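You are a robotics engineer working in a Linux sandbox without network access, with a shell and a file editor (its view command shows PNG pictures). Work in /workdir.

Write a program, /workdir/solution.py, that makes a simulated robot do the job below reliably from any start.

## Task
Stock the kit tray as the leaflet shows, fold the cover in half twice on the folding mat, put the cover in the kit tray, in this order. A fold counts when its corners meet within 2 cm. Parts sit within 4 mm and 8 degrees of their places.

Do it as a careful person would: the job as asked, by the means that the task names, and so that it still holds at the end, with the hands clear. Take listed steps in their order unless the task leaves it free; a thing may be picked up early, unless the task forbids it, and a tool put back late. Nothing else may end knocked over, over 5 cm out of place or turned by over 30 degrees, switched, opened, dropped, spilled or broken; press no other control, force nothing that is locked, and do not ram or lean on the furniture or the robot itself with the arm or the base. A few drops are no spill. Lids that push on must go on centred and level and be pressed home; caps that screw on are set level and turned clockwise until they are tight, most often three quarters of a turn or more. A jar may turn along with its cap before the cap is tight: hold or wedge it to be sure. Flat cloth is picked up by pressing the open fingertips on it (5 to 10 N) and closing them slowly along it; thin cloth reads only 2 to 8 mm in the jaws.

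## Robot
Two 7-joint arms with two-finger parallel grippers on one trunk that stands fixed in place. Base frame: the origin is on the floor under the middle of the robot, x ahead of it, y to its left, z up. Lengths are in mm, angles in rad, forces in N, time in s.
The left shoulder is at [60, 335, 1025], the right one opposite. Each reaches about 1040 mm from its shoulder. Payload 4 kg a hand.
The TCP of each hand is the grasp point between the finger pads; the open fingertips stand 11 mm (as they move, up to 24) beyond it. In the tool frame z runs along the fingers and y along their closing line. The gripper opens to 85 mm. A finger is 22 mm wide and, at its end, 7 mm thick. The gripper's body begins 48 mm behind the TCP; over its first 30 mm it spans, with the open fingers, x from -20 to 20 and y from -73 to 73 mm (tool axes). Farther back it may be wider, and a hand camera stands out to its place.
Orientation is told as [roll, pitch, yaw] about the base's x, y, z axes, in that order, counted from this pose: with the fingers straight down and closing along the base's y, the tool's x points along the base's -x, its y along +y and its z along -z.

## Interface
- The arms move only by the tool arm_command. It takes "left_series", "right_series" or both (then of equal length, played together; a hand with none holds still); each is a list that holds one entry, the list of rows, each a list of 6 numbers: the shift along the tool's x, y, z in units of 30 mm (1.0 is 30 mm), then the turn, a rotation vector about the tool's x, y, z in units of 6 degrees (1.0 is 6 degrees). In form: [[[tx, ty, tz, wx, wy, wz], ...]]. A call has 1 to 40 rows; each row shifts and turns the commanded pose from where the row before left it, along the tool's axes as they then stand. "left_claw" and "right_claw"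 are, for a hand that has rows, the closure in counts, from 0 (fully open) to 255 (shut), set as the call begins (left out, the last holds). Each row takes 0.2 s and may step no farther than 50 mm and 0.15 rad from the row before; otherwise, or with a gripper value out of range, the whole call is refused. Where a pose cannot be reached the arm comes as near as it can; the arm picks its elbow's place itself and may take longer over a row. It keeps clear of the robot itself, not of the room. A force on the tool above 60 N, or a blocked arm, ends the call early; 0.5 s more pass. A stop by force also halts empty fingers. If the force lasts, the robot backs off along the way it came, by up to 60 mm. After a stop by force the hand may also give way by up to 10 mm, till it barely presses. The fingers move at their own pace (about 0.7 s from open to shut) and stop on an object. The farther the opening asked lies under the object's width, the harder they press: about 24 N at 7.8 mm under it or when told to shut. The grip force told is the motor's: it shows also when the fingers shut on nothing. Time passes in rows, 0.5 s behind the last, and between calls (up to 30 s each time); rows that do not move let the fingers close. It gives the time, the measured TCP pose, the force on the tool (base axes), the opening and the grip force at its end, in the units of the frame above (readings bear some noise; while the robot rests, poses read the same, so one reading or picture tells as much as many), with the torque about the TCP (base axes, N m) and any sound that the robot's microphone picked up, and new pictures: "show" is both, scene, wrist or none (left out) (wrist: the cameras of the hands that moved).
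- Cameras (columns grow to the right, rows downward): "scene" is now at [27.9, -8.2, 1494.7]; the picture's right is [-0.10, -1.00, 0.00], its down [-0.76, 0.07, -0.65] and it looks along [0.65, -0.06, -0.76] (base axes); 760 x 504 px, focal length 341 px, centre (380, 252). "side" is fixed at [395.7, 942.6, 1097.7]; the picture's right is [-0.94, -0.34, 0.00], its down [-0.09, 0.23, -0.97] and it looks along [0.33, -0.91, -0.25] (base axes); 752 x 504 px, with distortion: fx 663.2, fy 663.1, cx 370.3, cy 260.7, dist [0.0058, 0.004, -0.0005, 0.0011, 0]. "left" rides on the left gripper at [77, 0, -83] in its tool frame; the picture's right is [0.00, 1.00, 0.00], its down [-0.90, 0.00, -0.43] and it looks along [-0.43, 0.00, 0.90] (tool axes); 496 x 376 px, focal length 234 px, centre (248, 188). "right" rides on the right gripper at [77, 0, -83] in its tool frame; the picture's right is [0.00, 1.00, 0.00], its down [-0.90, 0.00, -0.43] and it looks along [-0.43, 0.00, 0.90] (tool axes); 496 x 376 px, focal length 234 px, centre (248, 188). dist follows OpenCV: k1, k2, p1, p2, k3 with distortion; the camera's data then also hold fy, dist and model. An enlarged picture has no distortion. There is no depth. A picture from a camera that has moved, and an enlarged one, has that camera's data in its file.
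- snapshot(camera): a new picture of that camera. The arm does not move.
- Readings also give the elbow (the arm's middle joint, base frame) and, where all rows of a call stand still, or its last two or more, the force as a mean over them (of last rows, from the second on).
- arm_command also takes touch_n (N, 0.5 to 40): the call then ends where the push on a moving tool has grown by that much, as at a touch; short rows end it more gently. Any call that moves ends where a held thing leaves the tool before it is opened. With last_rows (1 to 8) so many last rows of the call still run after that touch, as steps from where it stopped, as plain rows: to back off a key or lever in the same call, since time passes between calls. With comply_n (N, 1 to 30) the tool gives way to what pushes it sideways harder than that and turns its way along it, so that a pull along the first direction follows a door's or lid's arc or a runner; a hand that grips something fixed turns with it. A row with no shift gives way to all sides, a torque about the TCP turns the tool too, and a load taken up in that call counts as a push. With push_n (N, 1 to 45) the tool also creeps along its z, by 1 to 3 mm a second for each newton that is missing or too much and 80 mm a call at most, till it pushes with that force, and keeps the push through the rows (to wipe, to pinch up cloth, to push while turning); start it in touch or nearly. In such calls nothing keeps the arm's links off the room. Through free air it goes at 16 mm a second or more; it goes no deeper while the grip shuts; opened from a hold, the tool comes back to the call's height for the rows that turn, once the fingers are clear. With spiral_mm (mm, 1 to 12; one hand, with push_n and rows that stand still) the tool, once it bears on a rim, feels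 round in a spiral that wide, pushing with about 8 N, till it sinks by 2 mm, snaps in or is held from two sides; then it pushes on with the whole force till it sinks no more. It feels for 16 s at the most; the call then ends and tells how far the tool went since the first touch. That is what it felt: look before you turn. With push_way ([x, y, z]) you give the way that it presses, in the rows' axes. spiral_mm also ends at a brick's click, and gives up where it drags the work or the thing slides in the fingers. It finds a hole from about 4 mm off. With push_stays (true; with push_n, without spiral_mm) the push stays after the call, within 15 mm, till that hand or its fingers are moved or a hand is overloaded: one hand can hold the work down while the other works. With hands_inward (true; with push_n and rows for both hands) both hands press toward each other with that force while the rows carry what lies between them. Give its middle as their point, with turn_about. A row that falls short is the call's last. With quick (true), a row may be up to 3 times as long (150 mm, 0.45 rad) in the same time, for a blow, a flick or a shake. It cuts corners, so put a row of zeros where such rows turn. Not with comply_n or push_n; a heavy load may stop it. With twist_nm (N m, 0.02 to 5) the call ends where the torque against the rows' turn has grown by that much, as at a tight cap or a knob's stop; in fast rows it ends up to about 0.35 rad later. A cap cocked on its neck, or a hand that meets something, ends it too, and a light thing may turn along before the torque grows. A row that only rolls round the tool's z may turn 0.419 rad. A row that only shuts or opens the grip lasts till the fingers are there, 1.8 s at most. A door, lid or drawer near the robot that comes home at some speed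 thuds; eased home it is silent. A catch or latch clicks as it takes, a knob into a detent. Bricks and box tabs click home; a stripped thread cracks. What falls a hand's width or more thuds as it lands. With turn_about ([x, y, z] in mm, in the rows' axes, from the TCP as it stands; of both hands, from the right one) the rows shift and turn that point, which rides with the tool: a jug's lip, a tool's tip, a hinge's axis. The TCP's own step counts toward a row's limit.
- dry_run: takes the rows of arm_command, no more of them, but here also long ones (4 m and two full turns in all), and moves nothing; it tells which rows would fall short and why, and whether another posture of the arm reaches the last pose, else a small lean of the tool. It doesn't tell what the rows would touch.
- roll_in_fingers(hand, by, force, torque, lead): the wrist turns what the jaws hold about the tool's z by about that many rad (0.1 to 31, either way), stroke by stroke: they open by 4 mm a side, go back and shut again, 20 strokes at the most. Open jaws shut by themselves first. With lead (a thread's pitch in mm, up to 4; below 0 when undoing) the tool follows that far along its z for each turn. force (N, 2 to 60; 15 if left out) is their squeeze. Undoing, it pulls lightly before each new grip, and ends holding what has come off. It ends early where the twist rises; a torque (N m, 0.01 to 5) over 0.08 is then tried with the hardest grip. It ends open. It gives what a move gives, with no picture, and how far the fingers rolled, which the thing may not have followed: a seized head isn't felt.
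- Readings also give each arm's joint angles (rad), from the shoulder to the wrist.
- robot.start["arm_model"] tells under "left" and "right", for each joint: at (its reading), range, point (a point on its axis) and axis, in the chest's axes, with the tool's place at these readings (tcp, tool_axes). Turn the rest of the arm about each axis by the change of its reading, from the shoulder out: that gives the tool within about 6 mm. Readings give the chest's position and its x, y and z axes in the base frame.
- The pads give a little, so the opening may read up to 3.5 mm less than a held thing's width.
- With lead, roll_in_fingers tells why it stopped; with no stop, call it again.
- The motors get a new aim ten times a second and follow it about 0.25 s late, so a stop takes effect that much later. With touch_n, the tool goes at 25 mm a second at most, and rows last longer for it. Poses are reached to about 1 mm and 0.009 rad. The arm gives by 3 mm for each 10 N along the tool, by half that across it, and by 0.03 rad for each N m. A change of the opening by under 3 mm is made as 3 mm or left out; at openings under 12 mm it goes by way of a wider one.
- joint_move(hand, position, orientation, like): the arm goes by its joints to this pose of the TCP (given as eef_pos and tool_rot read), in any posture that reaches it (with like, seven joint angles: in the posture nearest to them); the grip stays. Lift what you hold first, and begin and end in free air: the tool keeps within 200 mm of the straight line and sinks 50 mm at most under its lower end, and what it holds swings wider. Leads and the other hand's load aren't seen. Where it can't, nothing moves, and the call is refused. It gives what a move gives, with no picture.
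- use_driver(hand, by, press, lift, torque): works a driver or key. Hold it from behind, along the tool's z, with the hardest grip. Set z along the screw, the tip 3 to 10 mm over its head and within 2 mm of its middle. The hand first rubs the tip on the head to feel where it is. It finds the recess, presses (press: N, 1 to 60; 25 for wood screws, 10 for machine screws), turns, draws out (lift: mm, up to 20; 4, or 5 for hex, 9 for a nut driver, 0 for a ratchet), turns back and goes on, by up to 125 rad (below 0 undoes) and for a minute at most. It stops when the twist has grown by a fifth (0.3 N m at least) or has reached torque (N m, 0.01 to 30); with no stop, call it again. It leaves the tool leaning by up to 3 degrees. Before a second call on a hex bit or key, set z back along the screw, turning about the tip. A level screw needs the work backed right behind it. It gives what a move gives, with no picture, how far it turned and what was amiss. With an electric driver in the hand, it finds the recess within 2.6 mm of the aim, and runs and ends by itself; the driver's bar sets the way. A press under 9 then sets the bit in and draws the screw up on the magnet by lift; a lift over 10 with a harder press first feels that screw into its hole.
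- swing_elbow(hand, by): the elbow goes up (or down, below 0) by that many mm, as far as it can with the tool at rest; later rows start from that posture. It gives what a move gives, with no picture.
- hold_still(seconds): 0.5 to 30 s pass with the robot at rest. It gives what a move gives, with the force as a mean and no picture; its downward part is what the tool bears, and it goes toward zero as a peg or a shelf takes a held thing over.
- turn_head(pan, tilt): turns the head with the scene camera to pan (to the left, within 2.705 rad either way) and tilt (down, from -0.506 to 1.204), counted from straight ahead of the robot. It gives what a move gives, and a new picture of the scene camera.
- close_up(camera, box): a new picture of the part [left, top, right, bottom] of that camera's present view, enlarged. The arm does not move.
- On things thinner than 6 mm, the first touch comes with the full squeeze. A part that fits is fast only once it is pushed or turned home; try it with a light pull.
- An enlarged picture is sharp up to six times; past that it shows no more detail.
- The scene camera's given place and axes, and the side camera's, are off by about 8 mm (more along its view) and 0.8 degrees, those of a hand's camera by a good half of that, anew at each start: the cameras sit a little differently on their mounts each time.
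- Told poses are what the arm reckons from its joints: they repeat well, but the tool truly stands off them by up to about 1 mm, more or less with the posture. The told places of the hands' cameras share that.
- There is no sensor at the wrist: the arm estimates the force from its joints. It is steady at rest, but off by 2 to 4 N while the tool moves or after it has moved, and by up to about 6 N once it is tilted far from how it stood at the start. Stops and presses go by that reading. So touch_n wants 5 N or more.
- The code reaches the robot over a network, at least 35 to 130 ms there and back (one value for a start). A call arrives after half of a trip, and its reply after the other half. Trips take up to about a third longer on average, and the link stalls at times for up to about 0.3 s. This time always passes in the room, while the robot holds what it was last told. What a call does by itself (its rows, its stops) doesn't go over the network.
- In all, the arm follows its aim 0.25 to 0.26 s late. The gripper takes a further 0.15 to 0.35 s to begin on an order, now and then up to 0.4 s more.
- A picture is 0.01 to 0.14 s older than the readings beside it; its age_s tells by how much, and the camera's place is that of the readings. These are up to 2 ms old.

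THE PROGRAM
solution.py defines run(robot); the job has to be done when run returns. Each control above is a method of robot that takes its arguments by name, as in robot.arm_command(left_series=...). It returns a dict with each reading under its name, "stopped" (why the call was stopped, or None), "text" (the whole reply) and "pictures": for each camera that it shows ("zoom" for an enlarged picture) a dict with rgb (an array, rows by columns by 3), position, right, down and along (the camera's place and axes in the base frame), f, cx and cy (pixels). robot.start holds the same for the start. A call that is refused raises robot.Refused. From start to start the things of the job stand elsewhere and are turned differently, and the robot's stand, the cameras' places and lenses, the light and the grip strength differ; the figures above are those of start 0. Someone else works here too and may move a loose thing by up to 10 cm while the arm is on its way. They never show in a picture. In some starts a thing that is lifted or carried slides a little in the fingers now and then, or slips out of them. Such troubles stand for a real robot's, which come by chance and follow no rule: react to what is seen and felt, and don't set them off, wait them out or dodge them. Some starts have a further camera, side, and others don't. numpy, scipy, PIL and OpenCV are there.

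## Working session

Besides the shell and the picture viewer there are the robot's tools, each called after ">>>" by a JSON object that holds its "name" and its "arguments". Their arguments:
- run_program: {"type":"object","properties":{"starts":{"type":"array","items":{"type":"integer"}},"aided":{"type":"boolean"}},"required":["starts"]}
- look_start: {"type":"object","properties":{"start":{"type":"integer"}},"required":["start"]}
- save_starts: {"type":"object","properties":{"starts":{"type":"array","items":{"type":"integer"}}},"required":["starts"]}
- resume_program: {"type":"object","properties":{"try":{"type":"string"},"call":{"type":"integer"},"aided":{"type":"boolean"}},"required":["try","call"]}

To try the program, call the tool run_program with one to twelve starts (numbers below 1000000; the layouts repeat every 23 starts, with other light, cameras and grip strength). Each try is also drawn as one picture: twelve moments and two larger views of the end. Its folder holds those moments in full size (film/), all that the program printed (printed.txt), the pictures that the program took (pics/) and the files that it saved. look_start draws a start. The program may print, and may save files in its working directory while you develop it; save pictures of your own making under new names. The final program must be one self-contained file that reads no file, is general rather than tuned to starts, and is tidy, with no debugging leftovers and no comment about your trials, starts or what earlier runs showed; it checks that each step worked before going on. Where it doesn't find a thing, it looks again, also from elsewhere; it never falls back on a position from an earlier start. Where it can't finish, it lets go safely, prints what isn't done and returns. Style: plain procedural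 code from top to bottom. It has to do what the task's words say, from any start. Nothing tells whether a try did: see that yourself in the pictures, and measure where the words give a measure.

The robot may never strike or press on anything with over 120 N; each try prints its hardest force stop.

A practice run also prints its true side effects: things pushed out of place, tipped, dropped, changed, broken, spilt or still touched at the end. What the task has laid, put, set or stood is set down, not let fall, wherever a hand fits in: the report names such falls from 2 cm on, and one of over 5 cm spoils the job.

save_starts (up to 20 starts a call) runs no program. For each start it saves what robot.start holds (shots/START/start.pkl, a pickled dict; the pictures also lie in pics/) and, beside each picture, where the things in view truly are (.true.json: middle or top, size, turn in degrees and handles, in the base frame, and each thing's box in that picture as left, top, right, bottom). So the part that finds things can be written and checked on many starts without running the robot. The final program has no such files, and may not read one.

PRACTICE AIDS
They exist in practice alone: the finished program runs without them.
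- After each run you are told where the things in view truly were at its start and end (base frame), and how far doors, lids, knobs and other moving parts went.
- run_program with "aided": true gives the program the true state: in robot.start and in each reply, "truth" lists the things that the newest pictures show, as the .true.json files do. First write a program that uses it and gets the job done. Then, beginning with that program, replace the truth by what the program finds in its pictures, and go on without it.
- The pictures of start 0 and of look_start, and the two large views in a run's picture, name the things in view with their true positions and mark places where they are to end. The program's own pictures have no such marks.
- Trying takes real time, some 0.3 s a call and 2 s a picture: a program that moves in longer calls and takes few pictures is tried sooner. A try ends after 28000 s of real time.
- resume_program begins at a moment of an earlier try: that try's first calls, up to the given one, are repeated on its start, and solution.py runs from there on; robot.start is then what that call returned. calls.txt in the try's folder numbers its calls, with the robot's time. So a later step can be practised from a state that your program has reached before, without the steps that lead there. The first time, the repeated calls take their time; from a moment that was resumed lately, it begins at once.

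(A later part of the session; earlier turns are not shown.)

```bash
cd /workdir; cat dev/fold.py
```

```text
def lip_pose(x, y, z, jaws):
    """The right hand pointing at the table's edge, with the end of its lower pad at this height over the table."""
    pose = vec(x, y, room["table"] + z, -np.pi / 2, CLAMP_LEAN, 0)
    pose[:3] += jaws / 2 * vec(np.cos(CLAMP_LEAN), 0, np.sin(CLAMP_LEAN)) - tip_length(jaws) * axes(pose)[:, 2]
    return pose


def come_to_edge(robot, x, y):
    route = [lip_pose(x - 20, max(y - 150, -30), 120, CLAMP), lip_pose(x - 10, y, 20, CLAMP), lip_pose(x, y, -26, CLAMP)]
    return move(robot, {"right": route}, grip={"right": CLAMP}, rest=1)


def feel_edge(robot):
    """Find the table's near edge by touching it until two touches agree."""
    near, y = room["mat"][0] - MAT_SIZE[0] / 2, max(room["mat"][1] - 100, 90)
    touches = [near - 50]
    come_to_edge(robot, near - 60, y)
    while len(touches) < 3 or abs(touches[-1] - touches[-2]) > 2.5:
        move(robot, {"right": lip_pose(touches[-1] - 10, y, -26, CLAMP)}, rest=1)
        if len(touches) > 7 or move(robot, {"right": lip_pose(near + 10, y, -26, CLAMP)}, step=4, touch_n=5):
            raise RuntimeError("the table's edge was not found")
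        touches.append(here("right")[0] - lip_pose(0, y, -26, CLAMP)[0])
    room["edge"] = touches[-1]
    LOG('C edge', touches)
    move(robot, {"right": [lip_pose(near - 70, y, -26, CLAMP), lip_pose(near - 80, y - 50, 120, CLAMP), parked("right")]})


def ends_along(picture, place, way, reach):
    """Where the cover begins and ends on the line through the place, counted along its bearing."""
    grid = lattice((-reach, -8), (reach + 0.1, 8.1), 0.5)
    run = grid[is_cover(plan_view(picture, local_to_base(np.r_[place, way], grid), mat_top() + 2)).mean(1) > 0.5, 0, 0]
    LOG('C along', place, round(way, 2), run[[0, -1]] if len(run) else None)
    return run[[0, -1]] if len(run) else vec(0, 0)


def middle_along(picture, place, way, length):
    first, last = ends_along(picture, place, way, length / 2 + 45)
    return (first + last) / 2 if abs(last - first - length) < 25 else None


def pinch_flat(robot, hand, pose):
    """Pinch up the top layer with both fingertips on the cloth."""
    for force in (8, 10):
        if not move(robot, {hand: [shifted(pose, z=30), shifted(pose, z=8)]}, grip={hand: PINCH}):
            return False
        if press_and_close(robot, hand, force):
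            return True
        move(robot, {hand: shifted(here(hand), z=6)}, rest=2, grip={hand: PINCH})
    return False


def first_fold(robot, corners):
    """Lift the cover by the middles of its sides, so that it hangs in halves, and draw it up over the table's edge."""
    depth = COVER_SIZE[0]
    across, ahead = unit(corners[2:].mean(0) - corners[:2].mean(0)), bearing(corners[1:3].mean(0) - corners[[0, 3]].mean(0))
    spots = {"left": corners[2:].mean(0) - 22 * across, "right": corners[:2].mean(0) + 22 * across}
    poses = {hand: pinch_pose(hand, spot, ahead) for hand, spot in spots.items()}
    if any(pose is None for pose in poses.values()):
        return False
    move(robot, {hand: shifted(pose, z=depth / 2 - 15) for hand, pose in poses.items()}, rest=2, grip={hand: PINCH for hand in HANDS})
    for hand, side in zip(HANDS, (1, -1)):
        off = middle_along(snap(robot, hand), spots[hand] - 14 * side * across, ahead, depth)
        if off is None:
            return False
        poses[hand][:2] += (off - 2) * heading(ahead)
    if not all(pinch_flat(robot, hand, pose) for hand, pose in poses.items()):
        return False
    points, yaws = {hand: pinch_point(hand)[:2] for hand in HANDS}, {hand: here(hand)[3] for hand in HANDS}
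    width, high, end = norm(points["left"] - points["right"]), depth / 2 + 35, depth / 2 - 31

    def abreast(*route):
        return {hand: [(room["edge"] + x, room["mat"][1] + side * width / 2, height, yaws[hand] - ahead) for x, height in route]
                for hand, side in zip(HANDS, (1, -1))}

    if not (carry_cloth(robot, {hand: [(*points[hand], height, yaws[hand]) for height in (100, high)] for hand in HANDS}, step=20)
            and carry_cloth(robot, abreast((-51, high), (-51, 110)), step=25)
            and carry_cloth(robot, abreast((39, 60), (end - 21, 24), (end, 12)), step=20)):
        return False
    stay(robot, HANDS, 3, grip={hand: 30 for hand in HANDS})
    carry_cloth(robot, abreast((end, 100)))
    return True


def clamp_overhang(robot, y):
    """Take both layers where they stand out over the table's edge: one finger under them, one over them."""
    x = room["edge"] - 1
    if not (come_to_edge(robot, x - 30, y)
            and move(robot, {"right": [lip_pose(x + dx, y, z, CLAMP) for dx, z in ((0, -26), (0, 9), (4, 11))]}, step=8)):
        return False
    for jaws in (40, 26, 13, 0):
        move(robot, {"right": lip_pose(x + 4, y, 11, jaws)}, grip={"right": jaws}, rest=1)
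    stay(robot, ["right"], 1)
    return opening("right") > 1.6


def second_fold(robot, corners):
    """Lift the strip by the middles of its long sides, draw it up over the table's edge and steer its fold toward the tray."""
    length, along = COVER_SIZE[1], bearing(corners[2:].mean(0) - corners[:2].mean(0))
    near, far = vec(room["edge"] + 15, corners[[0, 3], 1].mean()), corners[1:3].mean(0) - vec(26, 0)
    if not move(robot, {"left": shifted(pinch_pose("left", far, along), z=length / 2 - 20)}, rest=2, grip={"left": PINCH}):
        return False
    picture = snap(robot, "left")
    offs = [middle_along(picture, place, along, length) for place in (near, far)]
    crease = ends_along(picture, far, 0, 60)[1]
    if None in offs or abs(crease - 26) > 20:
        return False
    far += (crease - 26, offs[1] + 2.7)
    if not (clamp_overhang(robot, near[1] + offs[0] - 0.5) and pinch_flat(robot, "left", pinch_pose("left", far, along))):
        return False
    left, right, yaw = pinch_point("left"), pinch_point("right"), here("left")[3]
    (x, y, _), half, quarter = (left + right) / 2, (left - right)[0] / 2, np.pi / 2

    def carry(*route, step=15):
        goals = {"left": [], "right": []}
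        for x, y, height, way, roll in route:
            goals["left"].append(held_at("left", vec(x, y) + half * heading(way), height, yaw + way))
            pose = np.r_[vec(x, y) - half * heading(way), mat_top() + height + 2, way - quarter - roll, 1.25 * heading(way)]
            goals["right"].append(shifted(pose, *-tip_length(0) * axes(pose)[:, 2]))
        return all(pose is not None for pose in goals["left"]) and move(robot, goals, step=step) and all(map(grips_cloth, HANDS))

    edge, lane, high, roll = room["edge"], min(room["mat"][1] + 90, 290), length / 2 + 14, 1.45
    goal = room["tray"][0] + 9 - 0.3 * max(room["mat"][1] - 170, 0)
    bend = [(goal - 110 + 110 * np.sin(way), lane - 110 + 110 * np.cos(way), 14, quarter - way, roll) for way in np.linspace(0, quarter, 7)]
    if not (carry((x, y, 20, 0, 0), (x + 30, y, 120, 0, 0), (x + 40, y, high, 0, 0), step=20)
            and carry((x + 20, lane, high, quarter / 3, 0), (x - 30, lane, high, quarter * 2 / 3, 0), (edge - 52, lane, high, quarter, 0),
                      (edge - 52, lane, 70, quarter, 0), step=25)
            and carry((edge + 23, lane, 35, quarter, roll / 2), (edge + 83, lane, 16, quarter, roll), bend[0])
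            and carry(*bend[1:])
            and carry((goal, room["mat"][1] - 218, 14, 0, roll))):
        return False
    stay(robot, HANDS, 3, grip={"left": 30, "right": 14})
    poses = {hand: here(hand) for hand in HANDS}
    move(robot, {"left": [shifted(poses["left"], z=25), shifted(poses["left"], z=100)],
                 "right": [shifted(poses["right"], x=-30, z=10), shifted(poses["right"], x=-60, z=100)]}, step=12)
    return True


def packet_frame(corners):
    """The frame at the packet's loose corners: x along its open side, away from the robot, and y away from the last fold."""
    return np.r_[corners[3], bearing(corners[2:].mean(0) - corners[:2].mean(0)) - np.pi / 2]


def camera_over(hand, frame, spot, height, lean=0.0):
    """The pose that holds the hand's camera over this spot of the packet's frame, looking toward the last fold."""
    pose = np.r_[at_level(local_to_base(frame, spot), mat_top() + height), home_yaw(hand) + np.pi / 2 + frame[2], -lean * heading(frame[2] + np.pi / 2)]
    return shifted(pose, *-axes(pose) @ HAND_CAMERA)


def see_corners(robot, hand, frame, views):
    for spot, height, lean in views:
        ok = move(robot, {hand: camera_over(hand, frame, spot, height, lean)}, rest=2, grip={hand: 85})
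        zoom_on(robot, hand, snap(robot, hand), at_level(local_to_base(frame, lattice((-25, -110), (126, 26), 5)), mat_top()))
        LOG('C view', '#%d' % _D['n'], ok, hand, frame.tolist(), spot, height, lean, _D.get('idx'))
    o = base_to_local(frame, np.array(cover()['own_corners'])[_D['idx']])
    return o[3], (o[:3].max(0) + o[:3].min(0)) / 2


def pull_top(robot, hand, frame, corner, goal):
    """Pinch up the top layer near its corner, and put it down again with the corner at the goal."""
    pose = pinch_pose(hand, local_to_base(frame, corner + (45, -55)), frame[2] + np.pi / 2)
    shift = local_to_base(frame, goal) - local_to_base(frame, corner - (0, 2))
    if pose is not None and move(robot, {hand: shifted(pose, z=80)}, grip={hand: PINCH}) and pinch_flat(robot, hand, pose):
        lifted = shifted(here(hand), z=12); DELTA('top pinch %.1f' % opening(hand))
        move(robot, {hand: [lifted, shifted(lifted, *shift), shifted(lifted, *shift, -6)]}, step=6, rest=1)
    stay(robot, [hand], 3, grip={hand: 30})
    move(robot, {hand: shifted(here(hand), z=90)}, step=20)


def match_corners(robot, hand, corners):
    frame = packet_frame(corners)
    for attempt in range(3):
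        corner, goal = see_corners(robot, hand, frame, [((-40, 75), 200, 0), ((20, -10), 200, 0), ((10, 150), 180, 0.3)][:3 - (attempt > 0)])
        DELTA('seen')
        if norm(goal - corner) < 6 or attempt == 2:
            return
        pull_top(robot, hand, frame, corner, goal)


def pinch_fold(robot, corners, inset):
    """Pinch along the middle of the last fold, which gathers all layers."""
    frame, fold = packet_frame(corners), vec(corners[:, 0].mean(), corners[:2, 1].mean())
    inward = heading(frame[2] + np.pi / 2)
    poses = [pinch_pose("right", fold + inset * inward, frame[2] - change) for change in np.arange(0, 0.8, 0.05)]
    pose = next((pose for pose in poses if pose is not None and norm(pose[4:]) < 0.55), None)
    if pose is None or not move(robot, {"right": shifted(pose, z=90)}, rest=2, grip={"right": PINCH}):
        return False
    pose = shifted(pose, *inward * ends_along(snap(robot, "right"), fold, bearing(inward), 40)[0])
    move(robot, {"right": shifted(pose, z=40)})
    move(robot, {"right": shifted(pose, z=10)}, step=5, touch_n=7)
    holds = press_and_close(robot, "right"); SHOW(robot, 'right'); DELTA('pinched')
    return holds


def draw_into_bay(robot):
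    """Draw the packet, held low by its fold, over the rim into the tray's large bay."""
    rim, start = TRAY_SIZE[1] / 2, here("right")
    x, y = base_to_local(room["tray"], pinch_point("right"))
    stations = [(0.25, rim + 65, 34), (0.2, rim + 35, 42), (0.1, rim - 30, 42), (0, rim - 110, 25), (0, -62, 16), (0, -82, 14)]
    route = [(*local_to_base(room["tray"], (BAY - 4 + over * (BAY - 4 - x), along)), height, start[3])
             for over, along, height in stations if along < max(y - 25, -70)]
    if move(robot, {"right": shifted(start, z=12)}, step=8):
        carry_cloth(robot, {"right": route}, step=15)


def see_packet(robot):
    """The cover's outline anywhere between the mat and the tray, seen from the right hand, or None."""
    move(robot, {"right": over_tray(-90, 100, 330, -np.pi, 0.3)}, rest=2, grip={"right": 85})
    picture = snap(robot, "right")
    for kind, middle in known_parts():
        cv2.fillConvexPoly(picture["rgb"], pixel_hull(picture, middle + solid(kind, (-2, 0))), (0, 0, 0))
    return cover_outline(picture, room["tray"][:2] - 220, room["mat"][:2] + MAT_SIZE / 2)


def is_rectangle(outline, size):
    corners = corners_of(outline)
    excess = sides_of(corners).reshape(2, 2) - size
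    LOG('C quad', corners.astype(int).tolist(), excess.ravel(), 'ragged %.1f' % raggedness(outline, corners))
    return raggedness(outline, corners) < 35 and np.abs(excess).max() < 30


def stow_cover(robot, corners):
    """Bring the packet into the tray. True once it lies there; False if it has come apart and is back on the mat."""
    bay = np.r_[local_to_base(room["tray"], (BAY, 0)), room["tray"][2]]
    for attempt in range(6):
        TAG('stow', attempt)
        if pinch_fold(robot, corners, 9 + 3 * (attempt % 3)):
            draw_into_bay(robot)
        stay(robot, ["right"], 3, grip={"right": 26 if grips_cloth("right") else PINCH})
        rise(robot, 150)
        outline = see_packet(robot); DELTA('end'); C(robot, 'end', 'none')
        if outline is None:
            break
        LOG('C bay', outside(bay, BAY_SIZE, outline).max())
        corners = corners_of(outline)
        if not is_rectangle(outline, COVER_SIZE / 2):
            return False
        if outside(bay, BAY_SIZE, outline).max() < 6:
            match_corners(robot, "right", corners)
            return True
    raise RuntimeError("the folded cover could not be put into the tray")


def fold_cover(robot):
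    """Spread the cover and fold it twice; gives the packet's corners, or None."""
    corners = spread_cover(robot)
    C(robot, 'flat'); MARK()
    TAG('fold 1')
    if not first_fold(robot, corners):
        return None
    outline = see_cover(robot); C(robot, 'strip')
    if not is_rectangle(outline, COVER_SIZE / (2, 1)):
        return None
    TAG('fold 2')
    if not second_fold(robot, corners_of(outline)):
        return None
    outline = see_cover(robot); C(robot, 'packet')
    if not is_rectangle(outline, COVER_SIZE / 2):
        return None
    TAG('match')
    match_corners(robot, "left", corners_of(outline))
    outline = see_cover(robot); C(robot, 'tidy')
    return corners_of(outline) if is_rectangle(outline, COVER_SIZE / 2) else None
```

```bash
cd /workdir; cat dev/head.py dev/motion.py dev/dbg.py dev/exp12.py
```

```text
"""Stock the kit tray, spread the cover, fold it twice and lay it in the tray.

Lengths are in mm, angles in rad. A hand pose is [x, y, z, yaw, lean_x, lean_y], where the lean
points the way in which the fingers tip out of the vertical. A frame on the table is [x, y, yaw].
"""
from itertools import product

import cv2
import numpy as np
from scipy.ndimage import minimum_filter1d
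from scipy.optimize import least_squares
from scipy.spatial.transform import Rotation

UP = np.array([0.0, 0.0, 1.0])
HAND_DOWN = np.diag([-1.0, 1.0, -1.0])
SHOULDER = {"left": np.array([60.0, 335.0, 1025.0]), "right": np.array([60.0, -335.0, 1025.0])}
UPPER_ARM, FOREARM, WRIST_TO_TCP = 421.0, 314.4, 309.5
HAND_CAMERA = np.array([77.0, 0.0, -83.0])
EASY_JOINTS = [0.0, 0.25, 0.0, 1.75, 0.0, 1.15, 0.0]
WORKSPACE = (300, -950), (1350, 800)
HANDS, CAMERAS = ("left", "right"), ("left", "right", "scene")

MAT_SIZE, MAT_TOP = np.array([420.0, 500.0]), 2.0
TRAY_SIZE, TRAY_RIM, TRAY_FLOOR = np.array([320.0, 290.0]), 27.2, 4.0
BAY, PEG_ROW, PEG_TOP, HOLE = 40.0, -118.0, 49.5, 6.0
BAY_SIZE, BOX_LENGTH = np.array([232.0, 282.0]), 70.0
# The tray's walls, ribs and pegs in its own frame: centre x and y, half sizes, height over the table.
TRAY_BLOCKS = np.array([(x, 0, 2, 145, TRAY_RIM) for x in (-158, -78, 158)] + [(0, y, 160, 2, TRAY_RIM) for y in (-143, 143)]
                       + [(PEG_ROW, y, 38, 1.5, 18) for y in (-126, -90)] + [(PEG_ROW, y, 4, 4, PEG_TOP) for y in (108, 36, -36)])
# Width across the jaws, height, and height of the fingertips over the part's foot when it is held.
PARTS = {"spool": (37.0, 66.0, 36.0), "coil": (50.0, 24.0, 9.0), "reel": (50.0, 25.0, 9.0), "box": (30.0, 45.0, 24.0)}
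# The leaflet's steps: part, its place along the row of pegs, and its foot's height over the tray's floor.
KIT = [("spool", 108.0, 0.0), ("coil", 36.0, 0.0), ("reel", -36.0, 0.0),
       ("coil", 36.0, 24.0), ("reel", -36.0, 25.0), ("box", -108.0, 0.0)]
COVER_SIZE = np.array([348.0, 414.0])
# How far the jaws open to pinch cloth from above and to clamp it from the side, and the hand's lean for the clamp.
PINCH, CLAMP, CLAMP_LEAN = 36.0, 56.0, 1.2
CHANCE = np.random.default_rng(1)

now = {}
room = {}


def vec(*values):
    return np.array(values, float)


def norm(v):
    return float(np.linalg.norm(v))


def unit(v):
    return np.asarray(v, float) / max(norm(v), 1e-9)


def heading(angle):
    return vec(np.cos(angle), np.sin(angle))


def bearing(v):
    return float(np.arctan2(v[1], v[0]))


def wrap(angle, period=2 * np.pi):
    return (angle + period / 2) % period - period / 2


def turn(rotvec):
    return cv2.Rodrigues(np.array(rotvec, float))[0]


def axes(pose):
    return turn([pose[5], -pose[4], 0]) @ turn([0, 0, pose[3]]) @ HAND_DOWN


def home_yaw(hand):
    return np.pi if hand == "left" else -np.pi


def measured(hand):
    return (np.array(now[hand + "_eef_pos"], float),
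            Rotation.from_euler("xyz", now[hand + "_tool_rot"]).as_matrix() @ HAND_DOWN)


def here(hand):
    place, frame = measured(hand)
    lean = unit(frame[:2, 2]) * np.arccos(np.clip(-frame[2, 2], -1, 1))
    upright = turn([-lean[1], lean[0], 0]) @ frame
    last = now.get(hand + "_yaw", home_yaw(hand) - np.sign(home_yaw(hand)) * now[hand + "_joint angles"][6])
    return np.r_[place, last + wrap(bearing(-upright[:, 0]) - last), lean]


def opening(hand):
    return now[hand + "_gripper_width"]


def tip_length(width):
    return np.sqrt(57.7 ** 2 - (width / 2 - 5.2) ** 2) - 33.0


def counts(width):
    return int(np.clip(round(255 * (1 - width / 85.0)), 0, 255))


def yaw_for(hand, closing):
    return home_yaw(hand) + wrap(closing - np.pi / 2 - home_yaw(hand), np.pi)


def forearm_way(hand, wrist):
    span, along = norm(wrist - SHOULDER[hand]), unit(wrist - SHOULDER[hand])
    at_wrist = np.arccos(np.clip((span ** 2 + FOREARM ** 2 - UPPER_ARM ** 2) / (2 * span * FOREARM), -1, 1))
    return np.cos(at_wrist) * along - np.sin(at_wrist) * unit(UP - along[2] * along)


def within_reach(hand, pose):
    fingers = axes(pose)[:, 2]
    wrist = pose[:3] - WRIST_TO_TCP * fingers
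    return 300 < norm(wrist - SHOULDER[hand]) < 722 and forearm_way(hand, wrist) @ fingers > np.cos(1.8)


def reaching(hand, place, yaw, way=None, least=0.0, most=1.4, tip=0.0):
    """The least leaning pose that brings the point this far beyond the TCP to the place, or None."""
    outward = unit((place - SHOULDER[hand])[:2])
    way = outward if way is None else way * np.copysign(1, way @ outward)
    for lean in np.arange(least, most, 0.02):
        pose = np.r_[place, yaw, lean * way]
        pose[:3] -= tip * axes(pose)[:, 2]
        if within_reach(hand, pose):
            return pose
    return None


def arm_frames(hand, joints):
    model = room["arm_model"][hand]
    frame, shift, points, lines = np.eye(3), np.array(now["chest position"], float), [], []
    for point, axis, change in zip(np.array(model["point"]), model["axis"], joints - np.array(model["at"])):
        points.append(frame @ point + shift)
        lines.append(frame @ axis)
        step = turn(unit(axis) * change)
        shift, frame = shift + frame @ (point - step @ point), frame @ step
    return frame @ model["tcp"] + shift, frame @ np.transpose(model["tool_axes"]), np.array(points), np.array(lines)


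def follow(hand, joints, pose):
    for _ in range(3):
        place, frame, points, lines = arm_frames(hand, joints)
        error = np.r_[(pose[:3] - place) / 1000, Rotation.from_matrix(axes(pose) @ frame.T).as_rotvec()]
        jacobian = np.r_[np.cross(lines, place - points).T / 1000, lines.T]
        joints = joints + jacobian.T @ np.linalg.solve(jacobian @ jacobian.T + 1e-4 * np.eye(6), error)
    return joints


def elbow_sag(hand, joints):
    points = arm_frames(hand, joints)[2]
    along = unit(points[5] - points[1])
    elbow = points[3] - points[1]
    elbow -= (elbow @ along) * along
    return (unit(UP - along[2] * along) * norm(elbow) - elbow)[2], points[3]


def rows_before_elbow_strays(hand, path, raised):
    joints = np.array(now[hand + "_joint angles"], float)
    most = max(110, raised * (elbow_sag(hand, joints)[0] + 70))
    for done, pose in enumerate(path):
        joints = follow(hand, joints, pose)
        sag, elbow = elbow_sag(hand, joints)
        if sag > most or (sag > 8 and elbow[1] < room["wall"] + 120):
            return done
    return len(path)


def note(reply):
    now.update(reply)
    now.update({hand + "_yaw": here(hand)[3] for hand in HANDS})
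    return reply


def rows_along(start, path):
    place, frame, rows = start[:3], axes(start), []
    for pose in path:
        spin = Rotation.from_matrix(frame.T @ axes(pose)).as_rotvec()
        rows.append(np.r_[frame.T @ (pose[:3] - place) / 30, np.degrees(spin) / 6].tolist())
        place, frame = pose[:3], axes(pose)
    return rows


def move(robot, goals, step=42.0, rest=0, grip=None, **options):
    goals = {hand: np.atleast_2d(poses) for hand, poses in goals.items()}
    paths = {hand: [here(hand)] for hand in goals}
    for leg in range(max(len(poses) for poses in goals.values())):
        changes = {hand: poses[min(leg, len(poses) - 1)] - paths[hand][-1] for hand, poses in goals.items()}
        count = 1 + int(max(max(norm(c[:3]) / step, (abs(c[3]) + norm(c[4:])) / 0.135) for c in changes.values()))
        for hand, change in changes.items():
            paths[hand] += list(paths[hand][-1] + np.outer(np.arange(1, count + 1) / count, change))
    paths = {hand: path[1:] + [path[-1]] * rest for hand, path in paths.items()}
    options.update({hand + "_claw": counts(width) for hand, width in (grip or {}).items()})
    raised = False
    while True:
        clear = {hand: rows_before_elbow_strays(hand, path[:40], raised) for hand, path in paths.items()}
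        left = len(next(iter(paths.values())))
        count = min(clear.values())
        if not raised and count < min(left, 40):
            for hand in paths:
                if clear[hand] < min(left, 40) and elbow_sag(hand, now[hand + "_joint angles"])[0] > 3:
                    note(robot.swing_elbow(hand=hand, by=300))
            raised = True
            continue
        count = max(min([count] + [sum(abs(pose[3] - here(hand)[3]) < 2.9 for pose in path) for hand, path in paths.items()]), 1)
        series = {hand + "_series": [rows_along(here(hand), path[:count])] for hand, path in paths.items()}
        if note(robot.arm_command(**series, **options))["stopped"]:
            return False
        if any(norm(here(hand)[:3] - path[count - 1][:3]) > 15 or abs(here(hand)[3] - path[count - 1][3]) > 0.15
               for hand, path in paths.items()):
            return False
        if count == left:
            return True
        paths, raised = {hand: path[count:] for hand, path in paths.items()}, False


def stay(robot, hands, rows, grip=None, **options):
    options.update({hand + "_claw": counts(width) for hand, width in (grip or {}).items()})
    return note(robot.arm_command(**{hand + "_series": [[[0.0] * 6] * rows] for hand in hands}, **options))


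def shifted(pose, x=0.0, y=0.0, z=0.0):
    return pose + vec(x, y, z, 0, 0, 0)


import time as _time, pickle as _pickle, json as _json
np.set_printoptions(precision=2, suppress=True, linewidth=220)
_D = {'n': 0, 'truth': {}}
def LOG(*a):
    with open('log.txt', 'a') as f: print(*a, file=f)
def cover():
    return _D['truth'].get('cover')
class Spy:
    def __init__(s, robot):
        s._r = robot; s.start = robot.start; s.Refused = robot.Refused
        for t in robot.start.get('truth') or []: _D['truth'][t['name']] = t
    def __getattr__(s, name):
        def call(**kw):
            _D['n'] += 1
            r = getattr(s._r, name)(**kw)
            hs = [h for h in ('left', 'right') if h + '_series' in kw or kw.get('hand') == h]
            o = {k: (round(v, 2) if isinstance(v, float) else v) for k, v in kw.items() if not k.endswith('_series') and k != 'push_way'}
            n = [len(kw[k][0]) for k in kw if k.endswith('_series')][:1]
            (hs or name == 'close_up') and LOG('#%d' % _D['n'], r.get('t', ''), name[:5], *n, *['%s=%s' % a for a in o.items()], *['|%s %s r%s F%s w%s e%d' % (h[0], r[h + '_eef_pos'], np.round(r[h + '_tool_rot'], 2).tolist(), r[h + '_force'], r[h + '_gripper_width'], r[h + '_elbow'][1]) for h in hs if h + '_eef_pos' in r])
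            if hs:
                for l in r['text'].split('\n'):
                    if not l.startswith(('t:', 'left_', 'right_', 'chest', 'head', 'left joints', 'right joints')): LOG('   !', l)
            for t in r.get('truth') or []: _D['truth'][t['name']] = t
            _D['all'] = r.get('truth')
            if room.get('held') and r.get('truth'):
                pl, fr = measured('right')
                for t in r['truth']:
                    if t['name'].endswith(room['held']['kind']) and norm(np.array(t['centre']) - pl) < 70: LOG('      inhand', fr.T @ (np.array(t['centre']) - pl), t['centre'], 'tilt', t.get('tilt'))
            c = cover()
            if c and c['own_corners'] != _D.get('lastc'):
                _D['lastc'] = c['own_corners']
                LOG('      cover', np.array(c['own_corners']).astype(int).tolist(), c['lies_open'], c['top_z'])
            if r.get('pictures'):
                with open('calls.jsonl', 'a') as f:
                    print(_json.dumps({'n': _D['n'], 'cams': list(r['pictures']), 'truth': r.get('truth'), 'tag': _D.get('tag'), 'now': {k: v for k, v in {**now, **r}.items() if k.startswith(('left_', 'right_'))}}), file=f)
            return r
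        return call
def TAG(*a):
    _D['tag'] = ' '.join(map(str, a)); LOG('==', *a)
def SHOW(robot, *hands):
    for h in hands: robot.snapshot(camera=h)
P = dict(inset=26, left=0.5, right=-4, slack=0, up=2, roll=1.45, bite=57, lay=('low', 0))
def C(robot, tag, *cams):
    for c in cams:
        if c == 't': zoom_on(robot, 'scene', room['scene'], at_level([room['tray'][:2] + d for d in ((-130, -170), (-130, 400), (180, 400), (180, -170))], 742))
        elif c != 'none': SHOW(robot, c)
    if not cams: zoom_on(robot, 'scene', room['scene'], at_level([room['mat'][:2] + d for d in ((-300, -330), (-300, 260), (220, 260), (220, -330))], 742))
    if not cover(): return True
    o = np.array(cover()['own_corners'])
    D = np.linalg.norm(o[:, None] - o, axis=-1)[np.triu_indices(4, 1)]
    LOG('C', tag, '#%d' % _D['n'], round(opening('left'), 1), round(opening('right'), 1), o.astype(int).tolist(), np.sort(D).astype(int).tolist())
    return True

def MARK():
    if cover():
        o = np.array(cover()['own_corners']); _D['idx'] = [int(np.argmax((o - o.mean(0))[:, :2] @ w)) for w in ((-1, -1), (1, -1), (1, 1), (-1, 1))]
def DELTA(tag):
    if cover() and 'idx' in _D:
        o = np.array(cover()['own_corners'])[_D['idx']]
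        LOG('C delta', tag, 'w%.1f' % opening('right'), '%d,%d' % tuple(o[0, :2]), *['%d,%d,%d' % tuple(p - o[0]) for p in o[1:]], 'gap %.0f' % np.linalg.norm(o[:, None] - o, axis=-1).max())


def run(robot):
    robot = Spy(robot); begin(robot)
    survey(robot)
    LOG('ROOM', {k: v for k, v in room.items() if k not in ('arm_model', 'scene')})
    try:
        stock_tray(robot)
    except RuntimeError as e:
        print('not done', e); LOG('C not done', e)
    try:
        TAG('edge')
        park(robot)
        feel_edge(robot)
        room["scene"] = developed("scene", face_head(robot, room["mat"][:2] - vec(0, 100)))
        LOG('ROOM', {k: v for k, v in room.items() if k not in ('arm_model', 'scene')})
        for attempt in range(2):
            packet = fold_cover(robot)
            if packet is not None:
                break
            print('fold failed'); give_up_hold(robot)
        else:
            return
        print('stowed', stow_cover(robot, packet))
    except RuntimeError as e:
        print('not done', e); LOG('C not done', e)
```

```bash
cd /workdir; cat dev/cloth.py
```

```text
def mat_top():
    return room["table"] + MAT_TOP


def is_cover(rgb):
    glare = rgb[..., 0] > 225
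    return (tint(rgb, 0, 2) > 0.2 - 0.1 * glare) & (tint(rgb, 1, 2) > 0.14 - 0.05 * glare) & (abs(tint(rgb, 0, 1) - 0.09) < 0.19)


def cover_outline(picture, low, high):
    """The cover's outline on the mat's level, anticlockwise with a point every 2 mm, or None."""
    grid = lattice(low, high, 1.0)
    yellow = np.uint8(is_cover(cv2.blur(plan_view(picture, grid, mat_top() + 1.5), (3, 3))))
    contours = cv2.findContours(cv2.morphologyEx(yellow, cv2.MORPH_OPEN, np.ones((3, 3))), cv2.RETR_EXTERNAL, cv2.CHAIN_APPROX_NONE)[0]
    contour = max(contours, key=cv2.contourArea, default=None)
    if contour is None or cv2.contourArea(contour) < 1500:
        return None
    points = grid[contour[:, 0, 1], contour[:, 0, 0]]
    points = sum(np.roll(points, shift, axis=0) for shift in range(-2, 3)) / 5
    points = points[::1 if cv2.contourArea(np.float32(points), oriented=True) > 0 else -1]
    run = np.r_[0, np.cumsum(np.linalg.norm(np.diff(points, axis=0), axis=1))]
    return np.column_stack([np.interp(np.arange(0, run[-1], 2.0), run, values) for values in points.T])


def area(outline):
    return cv2.contourArea(np.float32(outline))


def cross(a, b):
    return a[..., 0] * b[..., 1] - a[..., 1] * b[..., 0]


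def tips_of(outline):
    """The outline's pointed places: where they are, their two legs, and how far they are from a crisp right angle."""
    angles, tips = 0, []
    for span in (20, 10):
        back, ahead = np.roll(outline, span, axis=0) - outline, np.roll(outline, -span, axis=0) - outline
        angles = angles + np.arctan2(cross(ahead, back), (ahead * back).sum(1)) % (2 * np.pi) / 2
    for index in np.flatnonzero((angles < 2.45) & (angles == minimum_filter1d(angles, 25, mode="wrap"))):
        legs, middles, bend = [], [], 0.0
        for side in (-1, 1):
            points = outline[(index + side * np.arange(4, 26)) % len(outline)]
            way, across = np.linalg.svd(points - points.mean(0))[2]
            legs.append(way * np.sign(way @ (points[-1] - points[0])))
            middles.append(points.mean(0))
            bend += np.std(points @ across)
        apex = middles[0] + legs[0] * cross(middles[1] - middles[0], legs[1]) / (cross(legs[0], legs[1]) + 1e-9)
        blunt = norm(apex - outline[index])
        flaw = bend / 3 + max(blunt - 2, 0) / 8 + abs(np.arccos(legs[0] @ legs[1]) - np.pi / 2) / 0.5
        tips.append(dict(place=apex if blunt < 5 else outline[index], legs=legs, flaw=min(flaw, 3),
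                         outward=-unit(unit(back[index]) + unit(ahead[index]))))
    return tips


def view_cover(robot):
    """The cover's outline as the scene camera shows it, looking wider if it is not wholly on the mat."""
    for spare in (40, 250):
        low, high = room["mat"][:2] - MAT_SIZE / 2 - spare, room["mat"][:2] + MAT_SIZE / 2 + spare + 30
        picture = zoom_on(robot, "scene", room["scene"], at_level([low, high, (low[0], high[1]), (high[0], low[1])], mat_top()))
        outline = cover_outline(picture, low, high)
        if outline is not None and (spare > 40 or (outline.min(0) > low + 3).all() and (outline.max(0) < high - 4).all()):
            return outline
    raise RuntimeError("the cover was not found")


def park(robot):
    """Take both hands out of the scene camera's view, and unwind a wrist that has flipped over."""
    arrived = move(robot, {hand: parked(hand) for hand in HANDS}, grip={hand: PINCH for hand in HANDS})
    for hand in HANDS:
        if now[hand + "_joint angles"][5] < 0 or not arrived:
            note(robot.joint_move(hand=hand, position=parked(hand)[:3].tolist(), orientation=[0, 0, np.pi], like=EASY_JOINTS))
            now[hand + "_yaw"] = home_yaw(hand)


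def see_cover(robot):
    park(robot)
    return view_cover(robot)


def corners_of(outline):
    """Near right, far right, far left and near left corner of the four straight sides that fit the outline best."""
    centre, _, degrees = cv2.minAreaRect(np.float32(outline))
    local = base_to_local(np.r_[centre, wrap(np.radians(degrees), np.pi / 2)], outline)
    ends, lines = [np.argmax(local @ way) for way in ((-1, -1), (1, -1), (1, 1), (-1, 1))], []
    for first, last in zip(ends, np.roll(ends, -1)):
        points = outline[(first + np.int32(np.linspace(0.12, 0.88, 40) * ((last - first) % len(outline)))) % len(outline)]
        lines.append(cv2.fitLine(np.float32(points), cv2.DIST_L1, 0, 0.01, 0.01).reshape(2, 2))
    return np.array([point + way * cross(other - point, along) / (cross(way, along) + 1e-9)
                     for (way, point), (along, other) in zip(lines, np.roll(lines, 1, axis=0))], float)


def sides_of(corners):
    """Lengths of the right, far, left and near side."""
    return np.linalg.norm(np.roll(corners, -1, axis=0) - corners, axis=1)


def raggedness(outline, corners):
    """How far the outline strays from the four-sided figure at most."""
    strays = [abs(cv2.pointPolygonTest(np.float32(corners), point.tolist(), True)) for point in outline[::2]]
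    return max(max(strays), np.linalg.norm(corners[:, None] - outline, axis=-1).min(1).max() * 0.7)


def pinch_pose(hand, spot, closing):
    """The pose that stands both open fingertips on the mat around the spot, or None."""
    pose = reaching(hand, at_level(spot, mat_top() + 80), yaw_for(hand, closing), heading(closing + np.pi / 2), most=0.8, tip=tip_length(PINCH))
    if pose is None:
        return None
    return shifted(pose, *unit(pose[4:]) * min(30 * norm(pose[4:]), 6), 11 * np.sin(norm(pose[4:])) - 80)


def plan_pinch(hand, place, outward, closing=None):
    """The best way to pinch a tip or an edge, with the jaws closing as nearly as may be along the given bearing."""
    plan = dict(place=place, outward=outward, cost=np.inf, pose=None)
    closing = bearing(outward) if closing is None else closing
    for change in sorted(0.2 * np.arange(-8, 9), key=abs):
        way, off = closing + change, wrap(closing + change - bearing(outward))
        if abs(off) > 1.25 or abs(change) > plan["cost"]:
            continue
        spot = place - 9 * heading(way) + 14 * np.clip(off / 0.7, -1, 1) * heading(way + np.pi / 2)
        pose = pinch_pose(hand, spot, way)
        if pose is not None and abs(change) + 1.5 * norm(pose[4:]) < plan["cost"]:
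            plan.update(cost=abs(change) + 1.5 * norm(pose[4:]), pose=pose)
    if outside(room["mat"], MAT_SIZE, place) > 0 and place[0] < room["mat"][0] - MAT_SIZE[0] / 2:
        plan["cost"] += 3
    return plan


def arms_gap(plans):
    """How far the nearer hand stays to its own side of the other arm, seen from above."""
    wrists = {hand: plan["pose"][:3] - WRIST_TO_TCP * axes(plan["pose"])[:, 2] for hand, plan in plans.items()}
    near, far = sorted(HANDS, key=lambda hand: wrists[hand][0])
    return cross(unit((wrists[far] - SHOULDER[far])[:2]), wrists[near] - SHOULDER[far]) * (1 if near == "left" else -1)


def cover_patch(picture, grid):
    """Which points of the grid show the largest piece of the cover, leaving out its dim reflections."""
    view = plan_view(picture, grid, mat_top() + 2)
    yellow = is_cover(view)
    if yellow.any():
        yellow &= view[..., 1] > 0.45 * np.percentile(view[yellow, 1], 75)
    count, labels, stats, _ = cv2.connectedComponentsWithStats(cv2.morphologyEx(np.uint8(yellow), cv2.MORPH_OPEN, np.ones((3, 3))))
    return labels == 1 + np.argmax(stats[1:, 4]) if count > 1 else labels > 0


def edge_near(picture, place, outward):
    """The cover's outermost point near the place, or None if the cover does not end there."""
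    grid = lattice(place - 42, place + 42.5, 1.0)
    points = grid[cover_patch(picture, grid) & (np.linalg.norm(grid - place, axis=-1) < 42)] - place
    if len(points) < 50:
        return None
    best = points[np.argmax(points @ outward - 0.3 * abs(cross(points, outward)))]
    return place + best if norm(best) < 36 else None


def grips_cloth(hand):
    return 0.7 < opening(hand) < 20


def pressing(hand, force):
    return dict(push_n=float(force + np.clip(now[hand + "_force"][2], -2, 4)), push_way=(measured(hand)[1].T @ -UP).tolist())


def press_and_close(robot, hand, force=8):
    press = pressing(hand, force)
    stay(robot, [hand], 7, **press)
    stay(robot, [hand], 4, grip={hand: 0}, **press)
    return opening(hand) > 1.2


def pinch_once(robot, hand, plan, attempt):
    found = edge_near(snap(robot, hand), plan["place"], plan["outward"])
    LOG('edge', hand, plan["place"], found)
    if found is None:
        return None
    pose = shifted(plan["pose"], *(found - plan["place"] - 7 * attempt * plan["outward"]))
    if not move(robot, {hand: [shifted(pose, z=30), shifted(pose, z=6)]}):
        return None
    return press_and_close(robot, hand, 8 + attempt)


def pinch(robot, plans):
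    """Look at each spot from close by, press the open fingertips on it and close them. True if each hand holds."""
    if any(plan["pose"] is None for plan in plans.values()):
        return False
    if not move(robot, {hand: shifted(plan["pose"], z=90) for hand, plan in plans.items()}, rest=2,
                grip={hand: PINCH for hand in plans}):
        return False
    for hand, plan in plans.items():
        for attempt in range(3):
            holds = pinch_once(robot, hand, plan, attempt)
            if holds:
                break
            if holds is None or attempt == 2:
                return False
            move(robot, {hand: shifted(here(hand), z=6)}, rest=2, grip={hand: PINCH})
            move(robot, {hand: shifted(plan["pose"], z=90)}, rest=2)
    return True


def held_at(hand, place, height, yaw):
    """The pose that holds the pinched cloth this high over the mat."""
    return reaching(hand, at_level(place, mat_top() + height), yaw, tip=tip_length(0))


def pinch_point(hand):
    place, tool = measured(hand)
    return place + tip_length(0) * tool[:, 2]


def carry_cloth(robot, routes, **options):
    """Move the pinches along (x, y, height, yaw) routes; True if that worked and the cloth is still held."""
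    goals = {hand: [held_at(hand, point[:2], *point[2:]) for point in route] for hand, route in routes.items()}
    if any(pose is None for poses in goals.values() for pose in poses):
        LOG('no reach', routes)
        return False
    return move(robot, goals, **options) and all(grips_cloth(hand) for hand in routes)


def lay_down(robot, places, stroke, height):
    """Lower the pinches to their places, let go, and stroke the ends that were held flat."""
    def skimming(hand, place):
        pose = held_at(hand, place, 15, here(hand)[3])
        return shifted(pose, z=mat_top() + height - hand_points(pose, 24)[:, 2].min())

    if not (move(robot, {hand: skimming(hand, place) for hand, place in places.items()}, step=10) and all(map(grips_cloth, places))):
        return False
    LOG('laid', [pinch_point(hand) for hand in places])
    stay(robot, places, 3, grip={hand: 24 for hand in places})
    move(robot, {hand: skimming(hand, place + stroke) for hand, place in places.items()}, step=10)
    move(robot, {hand: held_at(hand, place + stroke, 90, here(hand)[3]) for hand, place in places.items()})
    return True


def give_up_hold(robot):
    """Bring down whatever the hands still hold of the cover, over the mat, and let go."""
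    holding = list(filter(grips_cloth, HANDS))
    for hand in sorted(HANDS, key=lambda name: (name in holding, name == "left")):
        point, yaw = pinch_point(hand), here(hand)[3]
        if holding and hand == holding[0] and (point[2] > mat_top() + 80 or outside(room["mat"], MAT_SIZE, point) > 40):
            x, y = room["mat"][:2] - vec(50, 30)
            carry_cloth(robot, {hand: [(*point[:2], 350, yaw), (x, y - 60, 480, yaw), (x, y - 60, 400, yaw), (x, y + 60, 30, yaw)]})
        stay(robot, [hand], 3, grip={hand: PINCH})
        carry_cloth(robot, {hand: [(*pinch_point(hand)[:2], max(120, pinch_point(hand)[2] - mat_top()), yaw)]})
        move(robot, {hand: parked(hand)})


def trail_out(robot, outline):
    """Hang the cover from the left hand and trail it over the mat; its last tip is a corner, which the right hand takes."""
    middle = outline.mean(0)
    tips = tips_of(outline) + [dict(place=point, outward=unit(point - middle), flaw=4) for point in outline[::40]]
    plans = [plan_pinch("left", tip["place"], tip["outward"]) for tip in tips]
    costs = [plan["cost"] + tip["flaw"] + 1.5 * max(tip["outward"] @ unit(middle), 0) * (tip["flaw"] > 1) for plan, tip in zip(plans, tips)]
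    if not pinch(robot, {"left": plans[np.argmin(costs + 1.5 * CHANCE.random(len(costs)))]}):
        return False
    x, y = room["mat"][0] - 60, min(room["mat"][1] - 220, 10)
    if not carry_cloth(robot, {"left": [(*pinch_point("left")[:2], 150, here("left")[3]), (x, y + 40, 560, np.pi)]}, rest=4):
        return False
    route = [(x, y + dy, height, np.pi) for dy, height in ((-10, 520), (130, 400), (340, 200), (500, 70))]
    if not carry_cloth(robot, {"left": route}, step=35):
        return False
    outline, held = view_cover(robot), pinch_point("left")[:2]
    end = outline[np.argmax(np.linalg.norm(outline - held, axis=1))]
    tips = [tip for tip in tips_of(outline) if norm(tip["place"] - held) > norm(end - held) - 20]
    tip = min(tips, key=lambda tip: tip["flaw"], default=dict(place=end, outward=unit(end - held)))
    return pinch(robot, {"right": plan_pinch("right", tip["place"], tip["outward"])})


def edge_doubt(first, second, last):
    """How unlike the two ends of a long edge these tips look, given the two places that were held last."""
    line, span = second["place"] - first["place"], norm(last[0] - last[1]) if last else 0
    known = [any(norm(tip["place"] - point) < 60 for point in last) for tip in (first, second)]
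    flaws = [tip["flaw"] + min(3 * min(norm(leg - way) for leg in tip["legs"]), 2)
             for tip, way in ((first, unit(line)), (second, -unit(line)))]
    fit = (abs(norm(line) - COVER_SIZE + 6) / 20 + (3.2 if span < 340 and last else 1.8, 0)).min()
    if span > 465 and any(known):
        fit, flaws = np.clip((span / 2 + 30 - abs(line[1])) / 12, 0, 5), [first["flaw"], second["flaw"]]
    if all(known) or line[1] > 100 or not 300 < norm(line) < 470:
        return np.inf
    return fit + sum(min(flaw, 1.5) if was else flaw for flaw, was in zip(flaws, known))


def take_edge(robot, outline, last):
    """Pinch the two tips that look most like the ends of one edge, but not the two that were held last."""
    tips, best = tips_of(outline), (8.5, None)
    options = [(edge_doubt(first, second, last), first, second) for first in tips for second in tips]
    for cost, first, second in sorted(options, key=lambda option: option[0])[:6]:
        plans, across = {}, bearing(second["place"] - first["place"]) + np.pi / 2
        for hand, tip in zip(HANDS, (first, second)):
            off = np.clip(wrap(across - bearing(tip["outward"]), np.pi), -0.9, 0.9)
            plans[hand] = plan_pinch(hand, tip["place"], tip["outward"], bearing(tip["outward"]) + off)
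            cost += plans[hand]["cost"] / 2
        if cost < best[0] and arms_gap(plans) > 165:
            best = cost, plans
    LOG('tips', [(np.int32(t["place"]).tolist(), round(float(t["flaw"]), 1)) for t in tips], 'best', round(best[0], 1), [p["place"] for p in (best[1] or {}).values()])
    return best[1] is not None and pinch(robot, best[1])


def lay_out(robot, square):
    """Draw the cover taut between the hands and drag it up over the table's near edge onto the mat.

    Held by a short side, it is laid askew, so that a long side can be taken next.
    """
    points = {hand: pinch_point(hand)[:2] for hand in HANDS}
    line = points["left"] - points["right"]
    yaws = {hand: here(hand)[3] + wrap(np.pi / 2 - bearing(line)) for hand in HANDS}
    yaws = {hand: yaw + square * wrap(np.pi / 2 - yaw, np.pi) for hand, yaw in yaws.items()}
    yaws = {hand: home_yaw(hand) + np.clip(yaw - home_yaw(hand), -2.2, 2.2) for hand, yaw in yaws.items()}
    lane = vec(room["edge"] + 19, min(room["mat"][1] - 30, 215), 0)

    def abreast(width, *points):
        return {hand: [(*local_to_base(lane, (x, side * width / 2)), height, yaws[hand] + lane[2]) for x, height in points]
                for hand, side in zip(HANDS, (1, -1))}

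    routes = {hand: [(*points[hand] - side * 10 * unit(line), 110, here(hand)[3])] + route
              for (hand, route), side in zip(abreast(max(norm(line) - 25, 200), (60, 420)).items(), (1, -1))}
    if not carry_cloth(robot, routes, rest=2):
        return None
    carry_cloth(robot, abreast(535, (60, 420)), step=3, touch_n=5)
    width = norm(pinch_point("left") - pinch_point("right")) - 12
    LOG('width', width)
    if not all(map(grips_cloth, HANDS)):
        return None
    front, far = -110, 338
    if 280 < width < 340:
        lane, front, far = vec(room["edge"] + 72, min(room["mat"][1] + 140, 290), -0.35), -205, 401
    elif width > 430:
        lane[1] += 25
    places = {hand: vec(*route[0][:2]) for hand, route in abreast(width, (far, 0)).items()}
    carry_cloth(robot, abreast(width, (front, 420), (front, 110), (far - 130, 60), (far - 25, 28)), step=35)
    return list(places.values()) if all(map(grips_cloth, HANDS)) and lay_down(robot, places, 36 * heading(lane[2]), 5) else None


def lies_flat(outline):
    corners = corners_of(outline)
    excess = sides_of(corners).reshape(2, 2) - COVER_SIZE
    LOG('quad', corners.astype(int).tolist(), excess.ravel(), 'ragged %.1f' % raggedness(outline, corners))
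    return (raggedness(outline, corners) < 20 and -18 < excess.min() and excess.max() < 28
            and corners[:, 0].min() > room["edge"] and abs(bearing(corners[1] - corners[0])) < 0.2)


def spread_cover(robot):
    """Open the cover until it lies flat on the mat, with a long side toward the robot; gives its corners."""
    last, streak = None, 0
    for attempt in range(9):
        TAG('spread', attempt)
        outline = see_cover(robot)
        if lies_flat(outline):
            return corners_of(outline)
        if area(outline) > 0.35 * COVER_SIZE.prod() and streak < 5 and take_edge(robot, outline, last or []):
            last, streak = lay_out(robot, True), streak + 1
        elif not any(map(grips_cloth, HANDS)) and trail_out(robot, outline):
            last, streak = lay_out(robot, False), 0
        else:
            last = None
        if last is None:
            give_up_hold(robot)
    raise RuntimeError("the cover could not be spread out")
```

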